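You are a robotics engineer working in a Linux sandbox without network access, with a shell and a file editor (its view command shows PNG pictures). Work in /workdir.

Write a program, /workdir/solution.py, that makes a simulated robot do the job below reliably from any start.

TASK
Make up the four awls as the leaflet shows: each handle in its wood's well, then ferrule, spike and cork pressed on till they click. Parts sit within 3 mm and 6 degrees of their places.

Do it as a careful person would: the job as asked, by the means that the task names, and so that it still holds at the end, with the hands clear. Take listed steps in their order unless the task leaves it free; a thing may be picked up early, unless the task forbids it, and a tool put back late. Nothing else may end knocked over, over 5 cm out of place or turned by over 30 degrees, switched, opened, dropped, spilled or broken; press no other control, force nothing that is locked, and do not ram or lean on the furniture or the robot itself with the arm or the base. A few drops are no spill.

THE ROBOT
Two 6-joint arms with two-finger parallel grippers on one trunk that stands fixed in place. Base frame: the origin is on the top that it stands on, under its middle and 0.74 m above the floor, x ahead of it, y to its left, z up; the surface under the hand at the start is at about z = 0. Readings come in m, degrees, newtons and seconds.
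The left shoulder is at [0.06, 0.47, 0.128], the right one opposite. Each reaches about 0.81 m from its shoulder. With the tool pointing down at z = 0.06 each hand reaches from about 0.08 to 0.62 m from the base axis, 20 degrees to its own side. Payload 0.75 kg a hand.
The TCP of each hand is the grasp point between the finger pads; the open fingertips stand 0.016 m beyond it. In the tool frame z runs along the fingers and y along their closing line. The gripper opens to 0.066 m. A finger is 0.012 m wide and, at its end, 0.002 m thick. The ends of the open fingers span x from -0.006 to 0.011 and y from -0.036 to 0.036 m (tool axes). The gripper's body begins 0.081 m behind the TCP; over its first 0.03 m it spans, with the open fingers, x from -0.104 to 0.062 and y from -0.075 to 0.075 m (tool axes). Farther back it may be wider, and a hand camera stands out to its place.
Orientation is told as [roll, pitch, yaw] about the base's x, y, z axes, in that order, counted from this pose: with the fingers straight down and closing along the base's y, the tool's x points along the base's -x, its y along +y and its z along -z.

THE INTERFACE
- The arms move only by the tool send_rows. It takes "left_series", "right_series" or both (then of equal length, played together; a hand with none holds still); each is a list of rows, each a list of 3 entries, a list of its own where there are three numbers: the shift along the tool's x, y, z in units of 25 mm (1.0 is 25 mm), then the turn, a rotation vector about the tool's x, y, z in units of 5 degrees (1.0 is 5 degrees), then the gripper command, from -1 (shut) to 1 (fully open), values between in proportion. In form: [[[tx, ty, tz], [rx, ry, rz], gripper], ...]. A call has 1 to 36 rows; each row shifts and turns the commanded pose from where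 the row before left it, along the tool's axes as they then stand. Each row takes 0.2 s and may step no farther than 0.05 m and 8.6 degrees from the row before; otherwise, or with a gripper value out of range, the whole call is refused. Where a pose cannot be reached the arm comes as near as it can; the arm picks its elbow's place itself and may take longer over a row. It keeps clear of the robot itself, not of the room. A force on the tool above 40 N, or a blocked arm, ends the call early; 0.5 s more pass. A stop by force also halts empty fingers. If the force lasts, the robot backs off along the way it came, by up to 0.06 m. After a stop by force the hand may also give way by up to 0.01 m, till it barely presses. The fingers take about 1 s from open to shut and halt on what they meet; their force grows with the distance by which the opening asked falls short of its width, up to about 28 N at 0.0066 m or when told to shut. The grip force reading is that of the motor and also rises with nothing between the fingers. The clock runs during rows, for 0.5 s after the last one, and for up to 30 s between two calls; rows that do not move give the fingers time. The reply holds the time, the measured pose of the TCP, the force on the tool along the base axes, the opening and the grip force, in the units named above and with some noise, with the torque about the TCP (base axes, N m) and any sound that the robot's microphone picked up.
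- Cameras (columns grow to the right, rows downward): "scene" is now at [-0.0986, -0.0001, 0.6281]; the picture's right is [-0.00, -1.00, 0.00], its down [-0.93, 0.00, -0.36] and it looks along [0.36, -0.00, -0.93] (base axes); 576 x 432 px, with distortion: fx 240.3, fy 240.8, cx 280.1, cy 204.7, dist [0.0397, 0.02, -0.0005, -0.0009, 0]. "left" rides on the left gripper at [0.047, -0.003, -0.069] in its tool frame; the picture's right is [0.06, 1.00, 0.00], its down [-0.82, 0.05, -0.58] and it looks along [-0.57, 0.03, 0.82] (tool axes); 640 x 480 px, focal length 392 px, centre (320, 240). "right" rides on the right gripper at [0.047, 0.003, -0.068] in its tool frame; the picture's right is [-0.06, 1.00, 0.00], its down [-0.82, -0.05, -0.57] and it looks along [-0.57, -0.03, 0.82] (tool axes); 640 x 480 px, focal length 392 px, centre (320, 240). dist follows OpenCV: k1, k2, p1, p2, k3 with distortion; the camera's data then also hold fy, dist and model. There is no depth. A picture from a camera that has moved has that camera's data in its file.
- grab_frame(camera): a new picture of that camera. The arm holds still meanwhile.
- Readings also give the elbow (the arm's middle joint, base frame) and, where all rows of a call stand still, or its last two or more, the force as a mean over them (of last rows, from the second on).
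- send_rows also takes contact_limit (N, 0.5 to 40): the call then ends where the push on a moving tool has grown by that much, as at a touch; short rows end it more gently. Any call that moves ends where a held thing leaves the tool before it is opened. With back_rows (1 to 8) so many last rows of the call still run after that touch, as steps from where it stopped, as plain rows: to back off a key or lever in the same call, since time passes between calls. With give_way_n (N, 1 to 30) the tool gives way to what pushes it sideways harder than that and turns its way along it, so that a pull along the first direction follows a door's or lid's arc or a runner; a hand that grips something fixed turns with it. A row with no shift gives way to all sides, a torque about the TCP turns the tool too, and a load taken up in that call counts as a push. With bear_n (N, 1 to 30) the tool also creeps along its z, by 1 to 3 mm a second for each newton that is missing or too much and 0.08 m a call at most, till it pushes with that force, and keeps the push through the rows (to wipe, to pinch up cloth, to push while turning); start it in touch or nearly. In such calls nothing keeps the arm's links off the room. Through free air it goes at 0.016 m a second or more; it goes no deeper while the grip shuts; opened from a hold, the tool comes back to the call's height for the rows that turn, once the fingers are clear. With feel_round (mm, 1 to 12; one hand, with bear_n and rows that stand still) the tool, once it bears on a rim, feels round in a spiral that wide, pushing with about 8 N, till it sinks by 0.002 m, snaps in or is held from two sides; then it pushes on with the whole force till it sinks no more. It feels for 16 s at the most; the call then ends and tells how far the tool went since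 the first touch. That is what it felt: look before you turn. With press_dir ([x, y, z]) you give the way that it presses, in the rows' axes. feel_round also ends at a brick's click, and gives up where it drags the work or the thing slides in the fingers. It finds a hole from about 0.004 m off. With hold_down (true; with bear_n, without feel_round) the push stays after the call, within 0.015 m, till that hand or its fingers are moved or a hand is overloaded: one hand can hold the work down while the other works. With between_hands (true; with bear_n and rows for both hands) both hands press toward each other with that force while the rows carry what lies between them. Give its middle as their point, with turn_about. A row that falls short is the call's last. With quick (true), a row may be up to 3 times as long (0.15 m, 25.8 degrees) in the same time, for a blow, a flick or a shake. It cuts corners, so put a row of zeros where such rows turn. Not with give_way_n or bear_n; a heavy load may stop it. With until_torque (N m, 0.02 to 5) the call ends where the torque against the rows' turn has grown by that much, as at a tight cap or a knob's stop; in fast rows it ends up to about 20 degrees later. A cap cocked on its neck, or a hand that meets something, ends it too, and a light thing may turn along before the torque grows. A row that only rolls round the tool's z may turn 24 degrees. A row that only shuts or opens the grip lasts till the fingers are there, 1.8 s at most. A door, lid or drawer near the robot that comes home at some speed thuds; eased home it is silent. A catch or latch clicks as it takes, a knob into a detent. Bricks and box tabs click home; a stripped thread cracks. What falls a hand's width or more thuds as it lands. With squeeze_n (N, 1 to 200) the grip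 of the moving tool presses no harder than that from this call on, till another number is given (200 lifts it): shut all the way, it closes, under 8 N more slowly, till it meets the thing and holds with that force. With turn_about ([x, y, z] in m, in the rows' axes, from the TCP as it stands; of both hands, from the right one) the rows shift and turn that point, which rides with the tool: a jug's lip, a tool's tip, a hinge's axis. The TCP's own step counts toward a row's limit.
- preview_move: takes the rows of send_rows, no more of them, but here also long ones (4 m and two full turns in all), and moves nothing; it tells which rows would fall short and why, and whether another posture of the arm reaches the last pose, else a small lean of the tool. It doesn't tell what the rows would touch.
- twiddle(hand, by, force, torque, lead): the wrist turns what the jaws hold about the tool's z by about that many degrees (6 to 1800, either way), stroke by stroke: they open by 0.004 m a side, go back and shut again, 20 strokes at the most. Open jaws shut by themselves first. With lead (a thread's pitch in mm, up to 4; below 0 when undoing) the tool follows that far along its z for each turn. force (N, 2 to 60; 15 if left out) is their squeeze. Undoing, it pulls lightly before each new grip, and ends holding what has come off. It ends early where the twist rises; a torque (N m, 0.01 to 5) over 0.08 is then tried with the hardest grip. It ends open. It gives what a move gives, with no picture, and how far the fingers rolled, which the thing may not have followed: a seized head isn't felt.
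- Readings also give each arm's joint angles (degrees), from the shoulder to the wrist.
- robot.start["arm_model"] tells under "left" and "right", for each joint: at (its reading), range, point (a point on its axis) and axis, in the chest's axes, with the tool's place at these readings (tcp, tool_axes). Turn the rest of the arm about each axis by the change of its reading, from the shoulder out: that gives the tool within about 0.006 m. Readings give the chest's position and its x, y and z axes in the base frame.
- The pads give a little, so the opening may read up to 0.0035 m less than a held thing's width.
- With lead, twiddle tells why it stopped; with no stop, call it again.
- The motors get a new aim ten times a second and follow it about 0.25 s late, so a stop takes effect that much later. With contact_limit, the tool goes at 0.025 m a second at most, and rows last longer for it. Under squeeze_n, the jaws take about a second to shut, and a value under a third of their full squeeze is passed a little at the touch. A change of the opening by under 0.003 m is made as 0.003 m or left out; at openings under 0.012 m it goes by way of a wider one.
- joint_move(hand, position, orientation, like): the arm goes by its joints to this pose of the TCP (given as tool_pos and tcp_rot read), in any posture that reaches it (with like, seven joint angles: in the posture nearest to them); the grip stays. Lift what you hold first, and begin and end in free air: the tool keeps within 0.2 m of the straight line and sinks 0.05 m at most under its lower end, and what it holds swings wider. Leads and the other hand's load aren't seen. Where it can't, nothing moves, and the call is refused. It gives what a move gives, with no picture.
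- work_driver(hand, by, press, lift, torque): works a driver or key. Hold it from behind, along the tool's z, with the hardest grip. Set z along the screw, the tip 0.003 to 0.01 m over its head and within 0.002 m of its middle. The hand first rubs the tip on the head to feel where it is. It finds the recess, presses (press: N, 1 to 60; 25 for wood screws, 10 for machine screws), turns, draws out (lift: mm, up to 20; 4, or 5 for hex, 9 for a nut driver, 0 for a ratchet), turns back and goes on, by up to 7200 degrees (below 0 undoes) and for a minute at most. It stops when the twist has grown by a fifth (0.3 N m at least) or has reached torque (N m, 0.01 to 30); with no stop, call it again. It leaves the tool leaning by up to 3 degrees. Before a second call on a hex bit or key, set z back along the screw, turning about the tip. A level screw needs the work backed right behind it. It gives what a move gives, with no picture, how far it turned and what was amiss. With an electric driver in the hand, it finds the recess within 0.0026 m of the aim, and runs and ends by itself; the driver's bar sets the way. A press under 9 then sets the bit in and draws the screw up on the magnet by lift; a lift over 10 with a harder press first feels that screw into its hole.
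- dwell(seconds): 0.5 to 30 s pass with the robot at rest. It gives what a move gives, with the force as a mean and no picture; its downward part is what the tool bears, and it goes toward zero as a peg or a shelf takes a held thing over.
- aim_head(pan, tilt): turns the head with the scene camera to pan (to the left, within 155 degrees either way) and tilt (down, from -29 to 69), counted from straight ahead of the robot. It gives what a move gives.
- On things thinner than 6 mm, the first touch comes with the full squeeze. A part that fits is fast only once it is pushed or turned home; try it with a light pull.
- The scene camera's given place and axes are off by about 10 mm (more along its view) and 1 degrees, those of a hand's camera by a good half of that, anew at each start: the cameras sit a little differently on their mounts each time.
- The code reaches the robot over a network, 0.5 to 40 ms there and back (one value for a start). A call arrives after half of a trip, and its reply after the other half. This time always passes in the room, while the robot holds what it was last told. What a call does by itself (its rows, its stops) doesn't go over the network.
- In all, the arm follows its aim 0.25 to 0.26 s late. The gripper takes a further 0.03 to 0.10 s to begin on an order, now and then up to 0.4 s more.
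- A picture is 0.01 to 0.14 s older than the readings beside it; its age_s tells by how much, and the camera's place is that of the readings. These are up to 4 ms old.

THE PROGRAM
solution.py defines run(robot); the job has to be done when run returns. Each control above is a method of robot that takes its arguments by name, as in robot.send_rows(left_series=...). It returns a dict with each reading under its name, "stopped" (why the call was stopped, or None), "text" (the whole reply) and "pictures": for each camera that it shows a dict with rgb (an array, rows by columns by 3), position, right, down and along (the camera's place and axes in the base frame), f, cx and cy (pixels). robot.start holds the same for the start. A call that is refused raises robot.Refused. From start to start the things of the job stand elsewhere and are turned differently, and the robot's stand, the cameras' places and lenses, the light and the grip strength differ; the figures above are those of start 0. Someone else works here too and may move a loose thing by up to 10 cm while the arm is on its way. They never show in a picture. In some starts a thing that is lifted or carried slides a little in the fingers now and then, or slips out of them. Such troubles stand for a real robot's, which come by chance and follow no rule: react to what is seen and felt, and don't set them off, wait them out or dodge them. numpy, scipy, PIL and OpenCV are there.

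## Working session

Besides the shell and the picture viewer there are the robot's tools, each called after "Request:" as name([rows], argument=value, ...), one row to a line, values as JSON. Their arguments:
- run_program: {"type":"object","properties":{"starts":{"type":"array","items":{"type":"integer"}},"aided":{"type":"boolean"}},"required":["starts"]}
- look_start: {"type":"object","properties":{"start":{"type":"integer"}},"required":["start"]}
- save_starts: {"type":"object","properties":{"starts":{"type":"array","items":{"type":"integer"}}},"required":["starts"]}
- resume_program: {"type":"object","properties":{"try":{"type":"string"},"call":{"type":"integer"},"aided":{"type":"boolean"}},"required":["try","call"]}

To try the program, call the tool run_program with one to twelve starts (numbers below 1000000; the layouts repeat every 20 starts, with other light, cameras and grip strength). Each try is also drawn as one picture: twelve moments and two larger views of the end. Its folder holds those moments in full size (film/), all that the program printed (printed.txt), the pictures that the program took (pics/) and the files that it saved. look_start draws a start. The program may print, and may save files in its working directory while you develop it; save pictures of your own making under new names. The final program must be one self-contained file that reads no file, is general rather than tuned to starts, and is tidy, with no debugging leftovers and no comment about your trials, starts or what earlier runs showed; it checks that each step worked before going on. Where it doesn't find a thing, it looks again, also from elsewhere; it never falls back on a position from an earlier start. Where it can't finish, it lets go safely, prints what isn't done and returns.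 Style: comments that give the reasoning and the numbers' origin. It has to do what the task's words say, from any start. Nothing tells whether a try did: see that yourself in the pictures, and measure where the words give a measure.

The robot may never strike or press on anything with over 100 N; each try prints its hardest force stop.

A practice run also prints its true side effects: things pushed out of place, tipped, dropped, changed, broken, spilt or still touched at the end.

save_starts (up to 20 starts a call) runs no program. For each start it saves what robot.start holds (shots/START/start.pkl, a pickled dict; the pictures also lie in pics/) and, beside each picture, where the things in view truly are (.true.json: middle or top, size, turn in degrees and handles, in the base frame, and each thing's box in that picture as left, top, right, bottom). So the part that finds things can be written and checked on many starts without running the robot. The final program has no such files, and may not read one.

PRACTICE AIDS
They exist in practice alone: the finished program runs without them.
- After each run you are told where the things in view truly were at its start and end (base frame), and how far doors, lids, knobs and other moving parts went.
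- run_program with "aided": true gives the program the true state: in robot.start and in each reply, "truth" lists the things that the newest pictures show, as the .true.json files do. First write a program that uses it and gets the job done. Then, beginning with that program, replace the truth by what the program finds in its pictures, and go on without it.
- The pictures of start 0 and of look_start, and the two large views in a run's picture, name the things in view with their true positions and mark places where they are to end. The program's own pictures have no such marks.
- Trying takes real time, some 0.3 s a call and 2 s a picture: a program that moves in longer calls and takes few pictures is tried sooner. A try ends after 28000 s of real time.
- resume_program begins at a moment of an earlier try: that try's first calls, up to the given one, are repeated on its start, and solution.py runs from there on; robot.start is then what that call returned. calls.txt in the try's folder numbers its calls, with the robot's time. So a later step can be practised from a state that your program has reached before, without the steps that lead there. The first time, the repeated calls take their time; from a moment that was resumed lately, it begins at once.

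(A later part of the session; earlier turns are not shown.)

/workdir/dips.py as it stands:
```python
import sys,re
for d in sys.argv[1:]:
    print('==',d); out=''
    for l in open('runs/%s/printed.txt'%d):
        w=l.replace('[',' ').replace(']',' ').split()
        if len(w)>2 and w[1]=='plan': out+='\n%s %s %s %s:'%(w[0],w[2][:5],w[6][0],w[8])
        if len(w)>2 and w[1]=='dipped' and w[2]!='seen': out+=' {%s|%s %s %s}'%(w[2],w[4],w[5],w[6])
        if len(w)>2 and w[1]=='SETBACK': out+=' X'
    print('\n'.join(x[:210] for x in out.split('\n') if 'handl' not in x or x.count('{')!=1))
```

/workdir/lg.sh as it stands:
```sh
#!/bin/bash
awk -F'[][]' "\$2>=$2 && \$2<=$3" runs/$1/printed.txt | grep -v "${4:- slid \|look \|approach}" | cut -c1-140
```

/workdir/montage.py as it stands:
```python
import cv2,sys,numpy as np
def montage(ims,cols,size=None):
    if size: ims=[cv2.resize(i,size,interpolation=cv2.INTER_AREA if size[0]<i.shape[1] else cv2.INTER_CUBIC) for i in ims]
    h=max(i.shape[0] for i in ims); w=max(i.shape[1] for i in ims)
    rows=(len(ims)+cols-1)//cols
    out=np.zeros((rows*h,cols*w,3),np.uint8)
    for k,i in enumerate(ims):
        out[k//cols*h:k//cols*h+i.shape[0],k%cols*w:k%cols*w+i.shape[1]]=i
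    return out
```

```bash
cd /workdir && cat src/i_job.py | grep -v '#D$'
```

```text
# ---------------------------------------------------------------- the job

class Job:
    """Works through the leaflet. Every move is chosen from what the bench holds at that moment, so
    after a setback the work simply goes on from what is seen."""

    def __init__(self, robot):
        self.robot, self.bench = robot, Bench(robot)
        self.room, self.planner = self.bench.room, Planner(self.bench)
        self.ways, self.deliveries = [], 0  # for the held part: where it may go, and how often that has been tried

    @contextmanager
    def attempt(self, arm, T):
        """A pose stays on the planner's list of failures unless the work at it goes through."""
        self.planner.failed.append((arm, T))
        yield
        self.planner.failed.pop()

    # ---- the hand's moves

    def approach(self, arm, part, T, opening, gap=0.0):
        """Brings the empty hand to a pose at a part, or a gap above it, looking twice on the way. Returns the
        pose as corrected."""
        arm.set_opening(opening, wait=False)
        self.room.travel(arm, shifted(T, 0.09 * way_back(T)))
        station = (apply(T, PAD) - part.world[:3, 3]) @ part.world[:3, 2] * UP
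        for far in (True, False):
            before = part.world
            self.bench.see(arm, part, far)
            R = rotation_onto(before[:3, 2], part.world[:3, 2]) if not part.on_end else np.eye(3)
            moved = pose(apply(part.world, station), R) @ pose(-apply(before, station)) @ T
            if (length(twist_to(T, moved).reshape(2, 3)) > [0.015, 15 * DEG]).any():
                raise Setback(f"the {part.kind.name} was not where it had been")
            T = off_ground(moved, opening, part)
            if far:
                way = arm.solve(np.array([shifted(T, back * way_back(T)) for back in (0, 0.03, 0.06)]))
                skip = self.bench.company(part.parent) + [part]
                if self.room.clearance(arm, way, opening, skip, landing=True).min() < -1.5 * MM:
                    raise Setback(f"something stood in the way to the {part.kind.name}")
            arm.slide(shifted(T, 0.03 * way_back(T) if far else gap * UP))
        for _ in range(2):
            pad, goal = apply(arm.hand.T, PAD), apply(T, PAD) + gap * UP
            if length(goal - pad) < 1.2 * MM:  # every move errs by about half of that
                break
            arm.trim(pad, goal)
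        return T

    def withdraw(self, arm, opening):
        arm.set_opening(opening)
        arm.held = None
        arm.slide(0.06 * way_back(arm.hand.T))

    def leave(self, arm, part):
        """Withdraws from a part, and if it sits in something, sees afresh that both stand as they should."""
        self.withdraw(arm, max(part.kind.opening, arm.opening + LEEWAY))
        if part.parent:
            arm.sighted.clear()
            self.bench.see(arm, part, far=False)
        elif part.makeshift:
            self.find_again(arm, part)

    def find_again(self, arm, part):
        """After a makeshift move, any sight of the part counts for more than where it was meant to go."""
        part.range, part.shifts = 1, part.shifts + 1
        self.bench.notice(arm, self.bench.look(arm), keen=True)

    def take(self, arm, part, T, opening):
        kind, depth = part.kind, self.planner.resting(part).depth
        pad = apply(self.approach(arm, part, T, opening), PAD)
        # The hand's height is less sure than a lying spike is thick, so the tips feel for the table.
        if kind is SPIKES and abs(part.slope) < 3 * DEG:
            if arm.feel_down(apply(arm.hand.T, PAD), pad - 8 * MM * UP):
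                arm.relax()
                part.T = shifted(part.T, (apply(arm.hand.T, PAD)[2] - pad[2] + 0.8 * MM) * UP)
        arm.set_opening(0)
        if not part.fits(arm.opening):
            self.withdraw(arm, opening)
            raise Setback(f"the fingers missed the {kind.name}")
        part.drawn = bool(part.parent)
        # The pads have centred it between them.
        part.attach(arm.hand)
        axis, pad = part.T[:3, 2], apply(part.T, UP * apply(inverse(part.T), PAD))
        part.T = pose(pad * [1, 0, 1], rotation_onto(axis, axis * [1, 0, 1])) @ pose(-pad) @ part.T
        part.hold, part.seated, arm.held = part.T, False, part
        arm.slide((depth + HOVER) * UP, step=0.005)
        arm.slide(way_in(arm.hand.T))
        self.size_up(arm)

    def drag(self, part):
        """Draws a part along the table, where it cannot fall however it sits in the fingers."""
        arm, T, opening, shift = self.planner.choose_drag(part)
        with self.attempt(arm, T):
            self.approach(arm, part, T, opening)
            arm.set_opening(0)
            arm.slide(shift + 2 * MM * UP, step=0.005)
            part.T = shifted(part.T, shift)
            self.withdraw(arm, opening)
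        self.find_again(arm, part)

    def fetch(self, plan):
        """Takes a part as planned, or else does something to bring it within reach."""
        part, arm, T, opening = plan.part, plan.arm, plan.T, plan.part.kind.opening
        self.ways, self.deliveries, part.makeshift = plan.ways, 0, not arm
        if part.makeshift:
            if part.parent or part.shifts >= 4:
                raise Setback(f"the {part.kind.name} was out of reach")
            if part.on_end or not part.kind.long:
                return self.drag(part)
            arm, T, opening = self.planner.choose_makeshift(part)
        with self.attempt(arm, T):
            self.take(arm, part, T, opening)

    def straighten(self):
        """Sets a wedged awl upright by its topmost part. Tells whether there was one."""
        for handle in self.bench.of_kind(HANDLES):
            if handle.wedged:
                top = max(self.bench.riders(handle), key=lambda part: STEPS.index(part.kind))
                arm, T = self.planner.choose_pinch(top)
                with self.attempt(arm, T):
                    self.approach(arm, top, T, top.kind.opening)
                    arm.set_opening(0)
                    arm.slide(self.bench.rack.T @ self.bench.socket(handle.wood) @ inverse(handle.world) @ arm.hand.T, step=0.003)
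                    handle.wedged = False
                    self.leave(arm, top)
                return True
        return False

    def over(self, arm, stop, height):
        """The tool pose that holds the part in line with its stop, at a height over the mouth."""
        T, axis = arm.held.world, UP if stop.parent else stop.world[:3, 2]
        return pose(stop.mouth + height * UP, rotation_onto(T[:3, 2], axis)) @ pose(-T[:3, 3]) @ arm.hand.T

    def size_up(self, arm, base=None):
        """Looks at the held part, and at the awl or block that it is to go in."""
        picture = self.bench.look(arm)
        if isinstance(base, Part):
            self.bench.see_base(arm, picture, base)
        if not arm.held.makeshift:
            self.bench.see_held(arm, picture)
        if not arm.held.fits(arm.opening):
            raise Setback(f"the {arm.held.kind.name} was not between the fingers")
        return picture

    def insert(self, arm, stop):
        """Lines the part up and dips it in. One picture tells least along its line of sight, so further tries go that way."""
        part, further = arm.held, 0
        for offset in (0, 0, 1.5, -1.5, 3, -3):
            picture = self.size_up(arm, stop.parent)
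            for _ in range(2):
                near = length(stop.mouth + HOVER * UP - part.world[:3, 3]) < 3 * MM
                if near and angle_between(part.world[:3, 2], UP) < 2 * DEG:
                    break
                arm.slide(self.over(arm, stop, HOVER))
                picture = self.size_up(arm, stop.parent)
            aim = stop.mouth + (further + offset * MM) * unit((part.world[:3, 3] - picture.eye) * [1, 1, 0])
            for _ in range(3):
                if length((aim - part.world[:3, 3])[:2]) > 0.8 * MM:
                    arm.trim(part.world[:3, 3], aim + 0.8 * HOVER * UP)
            # A spike that seems to have slid may have swung instead, and then its foot is that much higher than it seems.
            slid = length(apply(arm.hand.T, PAD) - part.world[:3, 3]) - SPIKES.station
            proof = 4 * MM + (part.kind is SPIKES) * np.clip(slid - 1 * MM, 0, 12 * MM)
            arm.feel_down(part.world[:3, 3], aim - (proof + 2 * MM) * UP)
            self.size_up(arm)
            foot, pad = part.world[:3, 3], apply(arm.hand.T, PAD)
            sunk = stop.mouth[2] - foot[2]
            if sunk > proof:
                return
            # A foot that seems to be below the rim on which it stands is nearer to the camera than it seems.
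            further = np.clip(0.5 * sunk, -1.2 * MM, 1.2 * MM)
            if part.kind is SPIKES and abs(sunk) > 3 * MM:
                true_foot = picture.on_level(picture.project(foot)[0], stop.mouth[2])
                part.world = pose(true_foot, rotation_onto(pad - foot, pad - true_foot)) @ pose(-foot) @ part.world
                part.hold, further = part.T, 0
            arm.trim(part.world[:3, 3], aim + HOVER * UP)
        raise Setback(f"the {part.kind.name} would not go in")

    def lower(self, arm, stop):
        """Lowers the part until it is borne. In a hole that must be at about the right height: beside a spike,
        a cork goes down just as easily."""
        part, rest = arm.held, stop.world[:3, 3]
        if stop.parent and part.world[2, 3] > rest[2] + 7 * MM:
            arm.slide(self.over(arm, stop, 5 * MM - stop.depth), step=0.004)
        borne = arm.feel_down(part.world[:3, 3], rest - (7 if stop.parent else 12) * MM * UP)
        arm.relax()
        if stop.parent and not (borne and part.world[2, 3] - rest[2] < 5 * MM + 0.1 * stop.depth):
            arm.slide((stop.mouth[2] + HOVER - part.world[2, 3]) * UP, step=0.004)
            raise Setback(f"the {part.kind.name} did not come to rest in its place")

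    def deliver(self, arm, stop, T):
        """Takes the held part to a stop and leaves it there."""
        part, kind, clicks = arm.held, arm.held.kind, arm.clicks
        self.room.travel(arm, shifted(T, (stop.depth + HOVER) * UP + way_in(T)))
        hold = part.T
        picture = self.size_up(arm, stop.parent)
        if (length(twist_to(hold, part.T).reshape(2, 3)) > [0.012, 8 * DEG]).any():
            raise Setback(f"the {kind.name} slid in the fingers")
        if not stop.parent:
            self.bench.notice(arm, picture, keen=False)
            if any(length(other.middle - stop.mouth) < 0.025 for other in self.bench.parts):
                raise Setback("the place for setting down was taken")
        arm.slide(self.over(arm, stop, HOVER))
        if stop.parent:
            self.insert(arm, stop)
        else:
            self.size_up(arm)
        self.lower(arm, stop)
        part.parent, part.T, part.range = stop.parent, stop.T, 0.2
        part.clicked = arm.clicks > clicks and bool(self.bench.company(stop.parent))
        part.seated = stop.final or part.clicked
        self.leave(arm, part)

    def press(self, part):
        """Presses a part that sits on its awl till it clicks."""
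        kind = part.kind
        arm, T, point, opening = self.planner.choose_press(part)
        clicks, pinched = arm.clicks, kind is not FERRULES
        with self.attempt(arm, T):
            T = self.approach(arm, part, T, opening, 0 if pinched else 3 * MM)
            if pinched:
                arm.set_opening(0)
            else:
                arm.feel_down(apply(arm.hand.T, point), apply(T, point) - 7 * MM * UP)
            # The stiffest, the ferrule, takes 15 to 24 N on top of the joints' friction.
            part.presses += arm.clicks == clicks and arm.press(apply(arm.hand.T, point), 30, 7 * MM)
            part.clicked = arm.clicks > clicks
            if part.presses == 2 and kind is FERRULES:  # it clicks only one way up, and after a fall that cannot be seen
                part.T, part.seated, part.presses = part.turned_over(), False, 0
            elif part.presses == 3:  # the work goes on, but this part is reported as not done
                part.clicked = True
            if not pinched:
                arm.slide(6 * MM * UP)
            self.leave(arm, part)
            if not part.clicked:
                raise Setback(f"the {kind.name} did not click")

    # ---- the order of things

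    def goals(self, kind, parts, early):
        """Where parts may go to stay. Spikes fill the wells from the far end, so that an empty handle
        nearer to the block can pass them from one arm to the other."""
        if kind is HANDLES:
            return [Stop(kind, self.bench.socket(part.wood), self.bench.rack, True, part.wood) for part in parts]
        handles = self.bench.wanting(SPIKES if early else kind)
        if kind is SPIKES:
            handles = [max(handles, key=lambda handle: length(handle.middle - parts[0].middle))]
        return [Stop(kind, pose(UP * kind.home), handle, True) for handle in handles]

    def put_down(self):
        """Takes a held part to its next stop, or after three failures to any relay, to be gripped anew. Tells
        whether there was one."""
        for arm in self.bench.arms:
            if arm.held:
                self.deliveries += 1
                stop, T = self.planner.choose_stop(arm, self.ways if self.deliveries <= 3 else [])
                with self.attempt(arm, T):
                    self.deliver(arm, stop, T)
                return True
        return False

    def advance(self, kind, early=False):
        """Does the next thing toward fitting all parts of a kind, or if early toward having them where they
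        can be reached later. Tells whether there was any."""
        bench = self.bench
        if self.put_down() or self.straighten():
            return True
        seated = [part for part in bench.of_kind(kind) if part.seated]
        for part in seated:
            if not part.clicked and kind is not HANDLES:
                self.press(part)
                return True

        def spare():
            placed = [part.wood for part in seated if part.wood]
            return [part for part in bench.of_kind(kind) if not part.seated and part.wood not in placed]

        wanted = 4 - len(seated) if kind is HANDLES else len(bench.wanting(SPIKES if early else kind))
        # A part that has just gone missing is sought at once, lest the hand land on it.
        near = bench.last_place.pop(kind, None)
        bench.search(lambda: len(spare()) >= wanted, near, 12 if near is not None else 0)
        if not wanted or not bench.search(spare, near):
            return False
        parts = [part for part in spare() if kind is FERRULES and part.parent] or spare()  # one that is to come off goes first
        plan = self.planner.choose_grip(parts, self.goals(kind, parts, early), early)
        if plan:
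            self.fetch(plan)
        return bool(plan)

    def inspect(self):
        """Looks once more at each cork that is on, and so at its awl."""
        if self.straighten():
            return True
        for cork in [part for part in self.bench.of_kind(CORKS) if part.clicked]:
            arm, T, _, opening = self.planner.choose_press(cork)
            with self.attempt(arm, T):
                self.room.travel(arm, shifted(T, 0.09 * way_back(T)))
                self.bench.see(arm, cork, far=True)

    def recover(self):
        """Finds out whether a held part is still there, and lifts the hands clear."""
        for arm in self.bench.arms:
            try:
                if arm.held:
                    arm.set_opening(0)
                    if not arm.held.fits(arm.opening):
                        self.bench.forget(arm.held)
                        arm.held = None
                elif arm.grip == -1:
                    arm.set_opening(arm.opening + 0.014)
                if arm.hand.T[2, 3] < 0.2:
                    arm.slide(0.04 * UP)
                arm.get_in_step()
            except (Setback, self.robot.Refused) as trouble:
                print("While backing off:", trouble)

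    def persist(self, step, patience):
        """Repeats a step until it has nothing more to do, or has failed too often."""
        while patience:
            try:
                if not step():
                    return True
            except Exception as trouble:  # besides setbacks: a refused call, or a fit with nothing to go on
                print("Setback:", trouble)
                patience -= 1
                self.recover()
        return False

    def survey(self, most):
        self.bench.search(lambda: all(len(self.bench.of_kind(kind)) >= 4 for kind in STEPS), most=most)

    def work(self):
        self.persist(lambda: self.survey(25), 3)
        for kind in STEPS:
            if kind is SPIKES:
                self.persist(lambda: self.survey(25), 3)
                self.persist(lambda: self.advance(CORKS, early=True), 6)
            self.persist(lambda: self.advance(kind), 12)
        self.persist(self.inspect, 4)

    def undone(self):
        done = {(part.parent.wood if part.clicked else part.wood, part.kind)
                for part in self.bench.parts if (part.clicked and part.presses < 3) or (part.seated and part.kind is HANDLES)}
        return [f"the {kind.name} of the {wood.lower()} awl" for kind in STEPS for wood in WOODS if (wood, kind) not in done]

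    def run(self):
        if self.persist(self.bench.draw_back, 3) and self.persist(self.bench.prepare, 3):
            self.work()
            if self.undone():
                self.work()
        self.ways = []
        self.persist(self.put_down, 4)
        for arm in self.bench.arms:
            self.persist(lambda: self.room.park(arm), 3)
        print("Not done: " + ", ".join(self.undone()) if self.undone() else "All four awls are made up.")
```

```bash
cd /workdir && cat src/h_plan.py | grep -v '#D$'
```

```text
# ---------------------------------------------------------------- planning grips

# The point of the pads that meets a part's axis: 4 mm from the tips, which then clear the table
# when they take a lying cork.
PAD, TIP = np.array([[3, 0, 12], [3, 0, 16.4]]) * MM
SLANTS = np.radians(np.arange(-150, 151, 5))  # of the fingers against a part's axis
SPINS = pose(R=about(Z, np.radians(np.arange(0, 360, 10))))  # of the hand round that axis
HOVER = 5 * MM  # a part is lined up this far above where it enters
SOFT_LIMITS = np.radians([4, 12, 12, 12, 12, 12])  # joints are better kept this far inside their limits
RELAY = 3.5  # the cost of setting a part down and taking it again

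# Which arm takes a part, and at what pose; ways lists the stops that may follow, each with what it leaves to pay.
Plan = namedtuple("Plan", "part arm T ways")


class Stop(Body):
    """A place for a part: its pose there, in the frame of what it then sits in, and whether it is to stay."""

    def __init__(self, kind, T, parent=None, final=False, wood=None, spins=SPINS):
        super().__init__(kind.shape, T, parent)
        self.depth = kind.entry - kind.home if parent else 0
        self.final, self.wood, self.spins = final, wood, spins

    @property
    def mouth(self):
        """Where the part's foot enters."""
        return apply(self.world, UP * self.depth)


def holds(station, slants=SLANTS, point=PAD):
    """Tool poses, in a part's frame, that put a point of the tool on its axis."""
    R = attitude(0, slants)
    return pose(station * UP - (R @ np.asarray(point)[..., None])[..., 0], R)


def grips(kind):
    """The holds by which a part can be carried. Fingers that come from a handle's foot would shut on its collar."""
    return holds(kind.station, SLANTS[np.abs(SLANTS) < (97 if kind is HANDLES else 180) * DEG])


def off_ground(T, opening, part):
    """Tool poses, raised where need be for the fingertips (10 by 2 mm) to clear what a part rests on."""
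    lowest = apply(T, TIP)[..., 2] - np.abs(T[..., 2, :2]) @ [5 * MM, opening / 2 + 2 * MM]
    return shifted(T, np.maximum(0, part.shape.lowest(part.world) + 0.8 * MM - lowest)[..., None] * UP)


def way_back(T):
    """The empty hand comes and goes midway between straight up and the camera's line of sight, so
    that the place stays in view."""
    return unit(UP + T[..., :3, :3] @ [0.57, 0, -0.82])


def way_in(T):
    """From where a held part comes to hover over its place; it stays short of the next awl."""
    return 0.045 * UP + 0.025 * unit(T[..., :3, :3] @ [0.57, 0, -0.82]) * [1, 1, 0]


class Planner:
    """Chooses arm, grip and way for a part. Most parts go straight to their awl. Where no arm reaches
    both places, or a lying part points the wrong way, it is set down in between and taken again."""

    def __init__(self, bench):
        self.bench, self.room, self.arms = bench, bench.room, bench.arms
        self.failed = []  # arm and tool pose of each attempt that has not worked
        self.margin = 0  # more room that is wanted at a place on the table, when planning far ahead

    def rate(self, arm, kind, stop, hold, opening, skip):
        """For each hold: the cost of the best tool pose that gives it at the stop, and that pose. The closing line
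        stays within 11 degrees of level. Leaning more than some 60 degrees, the wrist cannot line a part up."""
        T = off_ground(stop.world @ stop.spins @ hold[:, None], opening, stop)
        lean, roll = np.arctan2(-T[..., 2, 0], -T[..., 2, 2]), np.abs(T[..., 2, 1])
        cost = (lean / ((35 if stop.parent else 55) * DEG)) ** 2 + (roll / 0.2) ** 2
        cost[(roll > 0.2) | (lean < -62 * DEG) | (lean > 66 * DEG)] = np.inf
        if not stop.parent:  # with one fingertip on the table, the other must still shut below the part's middle
            cost[roll * opening > kind.shape.radius] = np.inf
        cost[cost < np.inf] += self.rate_poses(arm, kind, stop, T[cost < np.inf], opening, skip)
        return cost.min(1), T[np.arange(len(hold)), cost.argmin(1)]

    def rate_poses(self, arm, kind, stop, T, opening, skip):
        """What counts against tool poses and the ways to them: joints near their limits, little room, a hidden stop,
        and likeness to an attempt that has failed."""
        rise = (stop.depth + HOVER) * UP
        way = np.stack([T] + [shifted(T, d) for d in (0.03 * way_back(T), 0.09 * way_back(T), rise, rise + way_in(T))])
        q = arm.solve(way)
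        spare = arm.spare(q).min(0)
        cost = 1.5 * (np.maximum(0, 1 - spare / SOFT_LIMITS) ** 2).sum(-1) + 0.2 * (q[0, :, 5] / 2) ** 2
        usable = (spare.min(-1) > 0) & (np.ptp(q, axis=0).max(-1) < 45 * DEG)
        gap, least = np.where(usable, 1.0, 0), 1 * MM + (0 if stop.parent else self.margin)
        for angles in q:
            usable = gap > least
            if not usable.any():
                return np.inf
            gap[usable] = np.minimum(gap[usable], self.room.clearance(arm, angles[usable], opening, skip, landing=True))
        eyes = apply(way[1:3, usable].reshape(-1, 4, 4), arm.camera.T[:3, 3])
        target = apply(stop.world, kind.middle if stop.parent is None else UP * max(stop.depth + 2 * MM, kind.middle[2]))
        for body in self.room.fixtures + self.bench.parts:
            if body not in skip and length(body.world[:3, 3] - target) < 0.25:
                cost[usable] += body.hides(target, eyes).reshape(2, -1).sum(0)
        for used, before in self.failed:
            alike = (used is arm) * np.exp(-2 * ((T - before)[:, :3, :3] ** 2).sum((1, 2)))
            cost += (length((T - before)[:, :3, 3]) < 0.025) * (0.4 + 1.5 * alike)
        return cost + np.where(gap > least, 3 * np.maximum(0, 1 - gap / 0.016) ** 2, np.inf)

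    def rate_stop(self, arm, part, stop, hold):
        opening = arm.opening + LEEWAY if part is arm.held else part.kind.opening
        return self.rate(arm, part.kind, stop, hold, opening, self.bench.company(stop.parent) + [part])

    def elbow_room(self, part, spots):
        """How far spots on the table are from the robot, the furniture and the other parts."""
        others = [other.balls(other.world) for other in self.bench.parts if other is not part]
        balls = np.vstack([self.room.robot_balls(None, False)] + others)
        gaps = [(length(spots[..., None, :2] - balls[:, :2]) - balls[:, 3]).min(-1)]
        for body in self.room.solids:
            gaps += [solid.distance(apply(inverse(body.world), spots * [1, 1, 0] + 0.01 * UP)) for solid in body.shape.solids]
        return np.min(gaps, axis=0)

    def resting(self, part, off=3 * MM):
        """The stop at which a part is now. Close to a wall it is taken off its middle; shutting draws it away."""
        if part.parent:
            return Stop(part.kind, part.T, part.parent)
        shifts = np.vstack([np.zeros(3), off * heading(np.radians(np.arange(0, 360, 30)))])
        return Stop(part.kind, shifted(part.T, shifts[np.minimum(self.elbow_room(part, part.middle + shifts), 0.018).argmax()]))

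    def relays(self, part, goals):
        """Where a part may be set down on its way: on free table, or a spike in another handle or the block."""
        kind, stops = part.kind, []
        lying = kind is CORKS or part.slope < 75 * DEG  # a fallen part may have to be turned before it can be set up
        if kind is SPIKES:
            stops = [Stop(kind, place.T, place.parent) for place in self.bench.vacancies(kind)
                     if all(place.parent is not goal.parent for goal in goals)]
        spots = grid(np.arange(0.1, 0.5, 0.0125), np.arange(-0.35, 0.4, 0.0125), [0])
        free = self.elbow_room(part, spots) - lying * (kind.shape.height / 2 - 0.012)
        # Roomy spots near the middle, where both arms reach, come first; each further one keeps its distance.
        cost = length(spots - [0.24, 0, 0]) + 3 * np.maximum(0, 0.06 - free) + 9 * (free < 0.035)
        for count in range(18 if lying else 8):
            spot = spots[cost.argmin()]
            cost += 9 * (length(spots - spot) < 0.04 + 0.004 * count)
            if count < 8 and kind is not SPIKES:
                stops.append(Stop(kind, pose(spot), spins=SPINS[::2]))
            if lying:
                azimuths = np.radians(np.arange(15 * (count % 2), 360, 30))
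                stops += [Stop(kind, kind.on_side(spot, a), spins=SPINS[::18]) for a in azimuths]
        return stops

    def prospects(self, parts, others, ends):
        """Shortest ways from where the parts are, through other stops. ends tells, by goal and stop, what it costs to be left
        there. Returns what is then still to pay by goal and stop, and by part, goal, arm and hold; and the tool poses."""
        stops = [(part, self.resting(part)) for part in parts] + [(parts[0], stop) for stop in others]
        rated = [[self.rate_stop(arm, part, stop, grips(part.kind)) for arm in self.arms] for part, stop in stops]
        costs, poses = (np.array([[entry[k] for entry in both] for both in rated]) for k in (0, 1))
        remains, count = ends, len(parts)
        for _ in range(3):
            in_hand = (costs + remains[..., None, None])[:, count:].min(1, initial=np.inf)
            remains = np.minimum(ends, RELAY + (costs + in_hand[:, None]).min((2, 3)))
        return remains, costs[:count, None] + in_hand, poses[:count]

    def choose_grip(self, parts, goals, early):
        """Pairs like parts with goals so that all of them cost least, and returns the plan for the cheapest pair; it has no
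        arm if none is within reach. Early means that the spikes, which will be in the way, have yet to go on: then there
        is a plan only for a part that had better be moved before."""
        unsuited = np.where([[goal.wood == part.wood for goal in goals] for part in parts], 0, np.inf)
        now = future = list(self.bench.parts)
        if early:
            future = [part for part in now if part.kind is not SPIKES]
            future += [Part(kind, pose(UP * kind.home), goal.parent) for goal in goals for kind in (SPIKES, CORKS)]
        for relayed in (False, True):
            stops = (self.relays(parts[0], goals) if relayed else []) + goals
            ends = np.where(np.eye(len(parts + stops))[-len(goals):], 0, np.inf)
            self.bench.parts[:], self.margin = future, early * 5 * MM
            try:
                remains, totals, poses = self.prospects(parts, stops, ends)
            finally:
                self.bench.parts[:], self.margin = now, 0
            if early and relayed:
                stops, later = stops[:-len(goals)], remains[:, :-len(goals)]
                remains, totals, poses = self.prospects(parts, stops, later - (np.arange(later.shape[1]) < len(parts)))
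            costs = remains[:, :len(parts)].T + unsuited
            pairs = list(zip(*linear_sum_assignment(np.minimum(costs, 100))))
            if max(costs[pair] for pair in pairs) < 2 * RELAY + 2:
                break
        if early:
            pairs = [(p, g) for p, g in pairs if relayed and (costs[p, g] == np.inf or costs[p, g] < later[g, p] - 1.01)]
            if not pairs:
                return None
        p, g = min(pairs, key=lambda pair: totals[pair].min() + unsuited[pair])
        a, h = np.unravel_index(totals[p, g].argmin(), totals.shape[2:])
        arm = self.arms[a] if costs[p, g] < np.inf else None
        return Plan(parts[p], arm, poses[p, a, h], list(zip(remains[g, len(parts):], stops)))

    def choose_stop(self, arm, ways):
        """Where the held part goes next, as it really sits in the fingers, and the tool's pose there. If none of the
        planned ways will do, it is set down at any relay."""
        part, best = arm.held, (np.inf,)
        hold = inverse(part.T)
        hold = pose(R=about(Z, np.pi / 2 - azimuth_of(hold[:3, 1]))) @ hold  # so that one spin is exactly level
        for remains, stop in sorted(ways + [(10 * RELAY, stop) for stop in self.relays(part, [])], key=lambda way: way[0]):
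            barred = getattr(stop.parent, "wedged", False) or (part.makeshift and stop.world[2, 2] > 0.5)
            if remains < best[0] and not barred:
                [cost], [T] = self.rate_stop(arm, part, stop, hold[None])
                if cost + remains < best[0]:
                    best = cost + remains, stop, T
        if best[0] == np.inf:
            raise Setback("there was no place within reach for the " + part.kind.name)
        return best[1:]

    def choose_pinch(self, part):
        """The arm and tool pose for gripping a part that stays where it is."""
        rated = [(arm, *self.rate_stop(arm, part, self.resting(part), grips(part.kind))) for arm in self.arms]
        arm, costs, T = min(rated, key=lambda entry: entry[1].min())
        if costs.min() == np.inf:
            raise Setback(f"the {part.kind.name} was out of reach")
        return arm, T[costs.argmin()]

    def choose_makeshift(self, part):
        """A long part that lies where it cannot be gripped is pinched anywhere along it, if need be askew: the fingers,
        10 mm wide, turn it as they shut. Returns the arm, its pose and its opening."""
        rest, skews, options = self.resting(part), np.radians([0, 20, 35, 50, 60]), []
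        for (station, width), skew, arm in product(part.kind.pinches, np.r_[skews, -skews[1:]], self.arms):
            opening = width / np.cos(skew) + 0.01 * abs(np.tan(skew)) + LEEWAY
            if opening < arm.WIDEST:
                askew = holds(station) @ pose(PAD, about(Z, skew)) @ pose(-PAD)
                costs, T = self.rate(arm, part.kind, rest, askew, opening, [part])
                options += [(costs[k] + 2 * skew ** 2, arm, T[k], opening) for k in np.flatnonzero(costs < np.inf)]
        for cost, arm, T, opening in sorted(options, key=lambda option: option[0]):
            way = arm.solve(shifted(T, np.outer([0, 0.01, 0.02, 0.03], way_back(T))))
            if self.room.clearance(arm, way, opening, landing=True).min() > 1 * MM:  # of the part itself, too
                return arm, T, opening
        raise Setback(f"the {part.kind.name} was out of reach")

    def choose_drag(self, part):
        """Any other part that cannot be taken is pinched any way round, and drawn along the table to where it can be
        taken, however it then points. Returns the arm, its pose and opening, and the shift."""
        kind, rest = part.kind, self.resting(part, 6 * MM).T
        opening = 2 * kind.shape.radius + 0.021  # a cork measures 12 mm more across its corners
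        middle, azimuth, balls = apply(rest, kind.middle), azimuth_of(rest[:3, 2]), part.balls(rest)
        pinches = []
        for arm, frame in product(self.arms, pose(middle) @ SPINS):
            costs, T = self.rate(arm, kind, Stop(kind, rest, spins=(inverse(rest) @ frame)[None]), holds(0), opening, [part])
            pinches += [(costs[k], arm, T[k]) for k in costs.argsort()[:3] if costs[k] < np.inf]
        pinches.sort(key=lambda pinch: pinch[0])
        best = (np.inf,)
        for distance, bearing in grid((0.02, 0.04, 0.07, 0.1), np.radians(np.arange(0, 360, 30))):
            path = np.linspace(0, 1, 9)[:, None] * distance * heading(bearing)
            gaps = (self.elbow_room(part, balls[:, :3] + path[:, None]) - balls[:, 3]).min(1)
            if gaps[-1] < 5 * MM or gaps.min() < min(gaps[0], 5 * MM) - 0.5 * MM:
                continue
            lying = [Stop(kind, kind.on_side(middle + path[-1], azimuth + a)) for a in np.radians([0, 45, 90, 135])]
            after = 2 * np.mean([min(5, *(self.rate_stop(arm, part, stop, grips(kind))[0].min() for arm in self.arms))
                                 for stop in lying])
            for cost, arm, T in pinches:
                if cost + after + 10 * distance >= best[0]:
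                    break
                q = arm.solve(shifted(T, path[2:]))
                if arm.spare(q).min() > 0 and self.room.clearance(arm, q, opening, [part], landing=True).min() > 3 * MM:
                    best = cost + after + 10 * distance, arm, T, opening, path[-1]
        if best[0] == np.inf:
            raise Setback(f"the {kind.name} was out of reach")
        return best[1:]

    def choose_press(self, part):
        """The arm, tool pose, point of the tool and opening for pressing a part home. The pads slip on metal: so the
        fingertips bear on a ferrule's rim, astride the tenon, and a spike is pinched where it tapers. A cork is held by its
        sides, which keeps it straight; pushed on its top, it cocks on the point."""
        kind, slants = part.kind, SLANTS[np.abs(SLANTS) < 60 * DEG]
        point, station, opening = np.tile(PAD, (len(slants), 1)), 83 * MM if kind is SPIKES else kind.station, kind.opening
        if kind is FERRULES:
            point = np.outer(4 * np.tanh(slants / (3 * DEG)), [MM, 0, 0]) + TIP  # the tips' lower edge
            station, opening = kind.shape.height + 1 * MM, 13.2 * MM
        stop, options = Stop(kind, pose(UP * kind.home), part.parent), []
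        stop.depth = 0
        for arm in self.arms:
            cost, T = self.rate(arm, kind, stop, holds(station, slants, point), opening, self.bench.company(part.parent))
            cost += 0.3 * np.abs(arm.solve(T) - arm.q).max(1)
            options.append((cost.min(), arm, T[cost.argmin()], point[cost.argmin()], opening))
        best = min(options, key=lambda option: option[0])
        if best[0] == np.inf:
            raise Setback(f"the {kind.name} could not be reached for pressing")
        return best[1:]
```

```bash
cd /workdir && grep -n -i "spike" runs/054_start171/printed.txt | grep -v " slid \|look \|approach" | cut -c1-170 | head -90
```

```text
473:[405] plan spike [ 438.9 -171.1   53.7] right 4.91 50 to [370.8 182.2]
476:[409] see spike 0.91
482:[411] see spike 0.87
487:[415] grip spike 3.70
503:[423] TRUTH unmodelled steel spike [367.0 185.0 139.0] 0
529:[438] see spike 0.89
535:[442] see spike 0.90
539:[444] see spike 0.98
543:[446] grip spike 1.90
549:[452] see spike 0.94
551:[452] plan spike [ 408.1 -286.2   53.6] right 2.31 35 to [370.2 118.2]
554:[456] see spike 0.96
559:[458] see spike 0.94
564:[462] grip spike 3.70
594:[482] see spike 0.79
601:[486] see spike 0.84
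605:[488] see spike 0.92
609:[490] grip spike 1.90
616:[497] see spike 0.91
618:[497] plan spike [ 417.6 -247.7   53.6] right 0.87 20 to [369.8  54.6]
621:[501] see spike 0.90
626:[503] see spike 0.93
630:[505] grip spike 3.30
658:[524] see spike 0.87
664:[528] see spike 0.84
669:[530] see spike 0.87
674:[533] grip spike 1.90
683:[541] see spike 0.90
685:[541] plan spike [ 426.5 -211.2   53.6] right 0.20 10 to [369.3  -9.5]
689:[545] see spike 0.83
696:[547] see spike 0.88
700:[549] grip spike 3.70
733:[570] see spike 0.85
739:[573] see spike 0.73
744:[575] see spike 0.90
748:[577] grip spike 1.90
753:[582] see spike 0.94
754:Setback: the spike did not click
755:[582] SETBACK the spike did not click
761:[588] see spike 0.86
767:[590] see spike 0.90
771:[592] grip spike 1.90
780:[599] see spike 0.89
```

```bash
cd /workdir && sed -n 285,350p src/g_bench.py
```

```text
        if share > max(0.6, upright_share + 0.12):
            return share
        handle.T, handle.covariance = kept
        return upright_share

    def see_base(self, arm, picture, base):
        return self.see_block(arm, picture, base) if base.kind is HOLDER else self.see_awl(arm, picture, base)

    def see(self, arm, part, far):
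        """Looks at a part that the hand is coming for, and from afar also at what is around it."""
        picture = self.look(arm)
        if far and part.parent is None:
            part.T = picture.search(part, self.blockers(arm), 6 * MM * picture.f / length(part.middle - picture.eye))[1]
        if far:
            self.notice(arm, picture, keen=True)
        if part not in self.parts:
            raise Setback(f"the {part.kind.name} was gone")
        if part.parent is None:
            share, part.range = part.fit_on_table(picture, self.blockers(arm)).share, 0.2
        elif part.kind is HANDLES:
            share = self.see_awl(arm, picture, part)
        else:
            base = self.see_base(arm, picture, part.parent)
            share = self.refit(part, picture, arm, part.world, spread([0.4, 0.4, 0.3], 0.7), 4 * MM)
            note('base', base, 'part', share, (part.T[:3, 3]) / MM, part.T[:2, 2] / DEG)  #D
            if not far and share is not None:  # it was there a moment ago
                share = max(share, base or 0)
        note('see', part.kind.name, share)  #D
        part.doubts = part.doubts + 1 if share is not None and share < 0.5 else 0
        # A part that sits in something hardly gets away, so it takes more views to give it up.
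        if part.doubts > (2 if part.parent else 0):
            self.forget(part)
        if part.doubts:
            raise Setback(f"the {part.kind.name} was not seen")

    def see_held(self, arm, picture):
        """Fits the part between the fingers. It can only shift between the pads and turn about their closing line.
        Each fit starts from the hold, lest errors add up; a part that has left it is sought slid and turned."""
        part, axes, thin = arm.held, arm.hand.T[:3, :3], arm.held.kind is SPIKES
        pad, part.T, part.shape = apply(arm.hand.T, PAD), part.hold, HELD_SPIKE if thin else part.shape
        held = part.world
        doubt = spread([0.7, 0.4, 0.9], [0.6, 0.7, 0.6], axes, pad - held[:3, 3])
        share = self.refit(part, picture, arm, held, doubt, 2.5 * MM, (7 if thin else 4, 4, 3, 2, 2))
        if share is not None and (share < 0.7 or length(part.world[:3, 3] - held[:3, 3]) > 2.5 * MM):
            first, part.T = part.T, part.hold
            swing, turns, down, sinks = 4 * DEG, range(-4, 5), -UP, range(-3, 13, 3)
            # A spike tilted toward the camera looks just like one that has slid along itself, so its tilt is taken on trust,
            # the more so if a hole held it upright when it was gripped. It may sit anywhere along its shank.
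            if thin:
                swing, turns = (0.4 * DEG, (-3, 0, 3)) if part.drawn else (0.8 * DEG, turns)
                down, sinks = -held[:3, 2], np.arange(-24, 37, 1.5)
            guesses = [pose(pad + down * sunk * MM, turn(axes[:, 1] * swing * k)) @ pose(-pad) @ held
                       for sunk in sinks for k in turns]
            part.world = picture.search(part, self.blockers(arm), 12, guesses, blur=2)[1]
            slides = np.array([np.r_[(10 if thin else 5) * MM * down, 0, 0, 0],
                               swing * np.r_[np.cross(axes[:, 1], held[:3, 3] - pad), axes[:, 1]]])
            again = self.refit(part, picture, arm, held, np.linalg.inv(np.linalg.inv(doubt) + slides.T @ slides)) or 0
            note('held searched', share, again)  #D
            share, part.T = (again, part.T) if again > (share - 0.05 if share >= 0.7 else share + 0.1) else (share, first)
            if share > 0.8:
                part.hold = part.T
        part.shape = part.kind.shape
        note('held', share, twist_to(held, part.world) * TW)  #D

    def search(self, enough, near=None, most=45):
        """Takes one view after another, each showing most of what has been seen least, until enough()."""
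```

```bash
cd /workdir && ./lg.sh 054_start171 405 440 "XXXX" | head -70; grep -h "plan spike" runs/05[0-4]_*/printed.txt | awk '{for(i=1;i<=NF;i++) if($i=="to") print $(i-1)}' | sort -n | uniq -c | tr '\n' ';'
```

```text
[405]   slid handle 0.88 0.88
[405]   slid ferrule 0.89 0.89
[405] base 0.88 part 0.89 [-0.0 -0.0 66.0] [ 0.3 -0.2]
[405] see ferrule 0.89
[405] costs [3.2 2.7 2.6 3.3 5.5 5.5 5.5 5.4 2.7 2.1 2.1 4.1 3.9 3.9 4.0 3.9] 224
[405] costs [4.9 5.0 5.0 4.9] 1
[405] plan spike [ 438.9 -171.1   53.7] right 4.91 50 to [370.8 182.2]
[409] look right False [0.0 0.0 0.0 0.0 0.0 0.0]
[409] base 0.92 part 0.91 [ 0.0 60.0  6.0] [0.0 0.0]
[409] see spike 0.91
[409] approach spike True [0.9 0.9 0.2 0.0 0.0 0.0]
[410] slid [-1.1  0.8 -0.8  0.2  0.3  0.1] [ 0.7 -0.3  0.5  3.0 -2.1 -0.5] [-5.3  4.4  1.8 -4.1 -7.3  2.5]
[411] look right False [0.0 0.0 0.0 0.0 0.0 0.0]
[411]   slid spike block 0.87 0.88
[411] base 0.87 part 0.79 [ 0.1 60.1  5.9] [ 0.1 -0.1]
[411] see spike 0.87
[411] approach spike False [ 0.1 -0.2 -0.1  0.0  0.0  0.0]
[412] slid [-1.5  0.7 -1.9  0.1  0.3  0.1] [ 1.2  0.9  1.2  2.3 -2.0  1.0] [-2.7  2.6  0.5 -2.5 -3.4  1.7]
[412] trim [ 1.5 -0.8  2.0]
[413] trim [1.1 0.2 0.7]
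[415] grip spike 3.70
[416] slid [-1.3 -0.9 -1.7 -0.1  0.3 -0.2] [ 0.1  0.4  1.8  3.0  0.3 -0.1] [ 0.0 -3.1 -1.2  1.8  2.3 -4.1]
[417] slid [-1.1 -0.6 -0.9  0.1  0.4 -0.2] [-0.3 -0.9  1.1  4.5 -0.2 -0.8] [ 3.3 -4.5 -2.3  3.2  6.2 -4.3]
[418] look right False [0.0 0.0 0.0 0.0 0.0 0.0]
[418] held 0.73 [-0.3  0.0 -0.5  0.1  0.1 -0.0]
[418] stop True [370.8 182.2  66.0] [ 0.0 -0.0  1.0] 2.44 q [ 63.1  60.0  37.4  10.8  32.2 -10.0]
[421] look right False [0.0 0.0 0.0 0.0 0.0 0.0]
[421] base [  0.0  96.0 -22.2] [0.0 0.0]
[421] held 0.97 [-0.2 -0.7 -0.5 -0.3  0.1 -0.0]
[422] slid [-1.0  0.2 -2.6 -0.2  0.2  0.1] [ 0.5  1.4  1.2  1.8 -0.0 -1.6] [ 0.2  8.6 -7.1  0.2 -1.9 -0.1]
[423] look right False [0.0 0.0 0.0 0.0 0.0 0.0]
[423]   slid handle 0.85 0.85
[423] base [ -0.8  95.4 -22.0] [-0.2 -0.2]
[423] held searched 0.67 0.78
[423] held 0.78 [  0.3   0.4 -33.8  -0.3  -0.3   0.0]
[423] line up [-0.2 -2.0 36.2] axis [-0.1  0.2]
[423] TRUTH unmodelled steel spike [367.0 185.0 139.0] 0
[424] slid [-1.2 -0.7 -4.5 -0.5  0.1  0.1] [ 0.7 -1.3  8.6  0.1 -2.5 -1.4] [-0.2 -0.9 -5.2 -0.5  5.9  1.0]
[425] look right False [0.0 0.0 0.0 0.0 0.0 0.0]
[425] base [ -0.8  95.4 -22.0] [-0.2 -0.2]
[425] held 0.88 [-0.2 -0.7 -0.5 -0.3  0.0  0.0]
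[425] line up [  1.7   2.4 -28.8] axis [0.5 0.4]
[426] slid [-0.0 -0.2 -2.6 -0.3  0.2 -0.1] [-0.1  2.1 -0.8 -0.2  2.0  1.5] [ 0.0  0.4  5.0  0.8 -6.0 -1.3]
[427] look right False [0.0 0.0 0.0 0.0 0.0 0.0]
[427]   slid handle 0.84 0.86
[427] base [ -0.6  96.0 -22.0] [-0.2 -0.3]
[427] held 0.88 [-0.1 -0.7 -0.5 -0.3  0.0  0.0]
[428] trimmed [-0.1 -0.4  2.2]
[429] felt [-0.7 -1.2 -0.3] [3.5, 7.4, 1.8]
[429] dipped 0 0.00 [-0.7 -1.2 -6.3] [3.5, 7.4, 1.8]
[430] look right False [0.0 0.0 0.0 0.0 0.0 0.0]
[430] held None [0.0 0.0 0.0 0.0 0.0 0.0]
[430] dipped seen [-0.6 -0.2 -5.6] 4.00
[431] slid [-0.4 -1.2  1.7 -0.2 -0.2  0.2] [-0.1 -3.9  3.4 -0.6  1.3 -2.2] [-0.0  0.4  1.8  0.4 -2.4 -0.7]
[431] lowered [-0.3 -1.4  6.7] [-2.3, -5.4, -2.5]
[432] felt [ 0.0 -1.1  8.7] [0.0, 0.0, -0.7]
[433] felt [0.3 0.9 8.0] [4.5, 8.7, 3.7]
[434] felt [0.0 0.6 8.1] [1.5, 1.1, 2.4]
[437] slid [-0.7 -0.3 -3.8 -0.4 -0.1  0.3] [ 0.4  1.6  2.8  0.7 -1.0 -4.1] [ -0.5 -12.3  13.9   1.3  -1.5  -1.6]
[438] look right False [0.0 0.0 0.0 0.0 0.0 0.0]
[438]   slid handle 0.89 0.89
[438] base 0.89 part 0.87 [ 0.0 -0.0 56.0] [-0.0 -0.0]
[438] see spike 0.89
[438] press plan left 0.23 0.00
[438] press plan right 2.72 55.00
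      1 -5;     19 0;     10 5;     16 10;     10 15;     17 20;      8 25;      7 30;     14 35;      2 40;      8 50;
```

```bash
cd /workdir && cat /tmp/dips.py; cat /tmp/m.py; cat e5.py; ls runs/053_start171 | head; grep -c "" runs/053_start171/calls.txt
```

```text
import glob,re,sys,collections
for run in sys.argv[1:]:
    C=collections.defaultdict(collections.Counter)
    for d in glob.glob('/workdir/runs/%s_start*'%run):
        kind=None;n=0
        for l in open(d+'/printed.txt').read().split('\n')+['[0] grip x']:
            m=re.match(r'\[(\d+)\] grip (\w+)',l)
            if m:
                if n: C[kind][n]+=1
                kind=m.group(2);n=0
            n+=' dipped seen' in l
    print(run,{k:sorted(v.items()) for k,v in C.items()})
import cv2,glob,sys,numpy as np,re
from montage import *
d='runs/%s/pics/'%sys.argv[1]; a,b=int(sys.argv[2]),int(sys.argv[3]); ims=[]
fs=sorted((int(f.split('/')[-1].split('_')[0]),f) for f in glob.glob(d+'*.png'))
for n,f in fs:
    if a<=n<=b:
        im=cv2.imread(f)[::-1,::-1]; im=np.clip(im*min(2.5,215/np.percentile(im,95)),0,255).astype('u1')[20:460,170:470].copy(); im=cv2.resize(im,None,fx=.75,fy=.75,interpolation=cv2.INTER_AREA)
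        cv2.putText(im,'%d%s'%(n,f.split('_')[-1][0]),(5,20),0,0.6,(0,0,255),2); ims.append(im)
cv2.imwrite('v/m.png',montage(ims,7)); print(len(ims))
def run(robot):
    dev_run(robot, lambda job: job.run())
calls.txt
film
film.png
pics
printed.txt
solution.py
1103
```

```bash
cd /workdir && ./py - <<'E' 2>/dev/null || true
E
cat > /tmp/mo.py <<'E'
import cv2,sys,numpy as np
from montage import *
ims=[]
for n in sys.argv[2:]:
    im=cv2.imread('runs/%s/o%04d.png'%(sys.argv[1],int(n)))
    print(im.shape)
    ims.append(im)
cv2.imwrite('v/m.png',montage(ims,3))
E
./py /tmp/mo.py 054_start171 418 421 423 425 427 430; grep -h "held searched" -A1 runs/05[0-4]_*/printed.txt | grep -v "^--" | paste - - | awk '{print}' | cut -c1-120 | wc -l
```

```text
(480, 640, 3)
(480, 640, 3)
(480, 640, 3)
(480, 640, 3)
(480, 640, 3)
(480, 640, 3)
57
```

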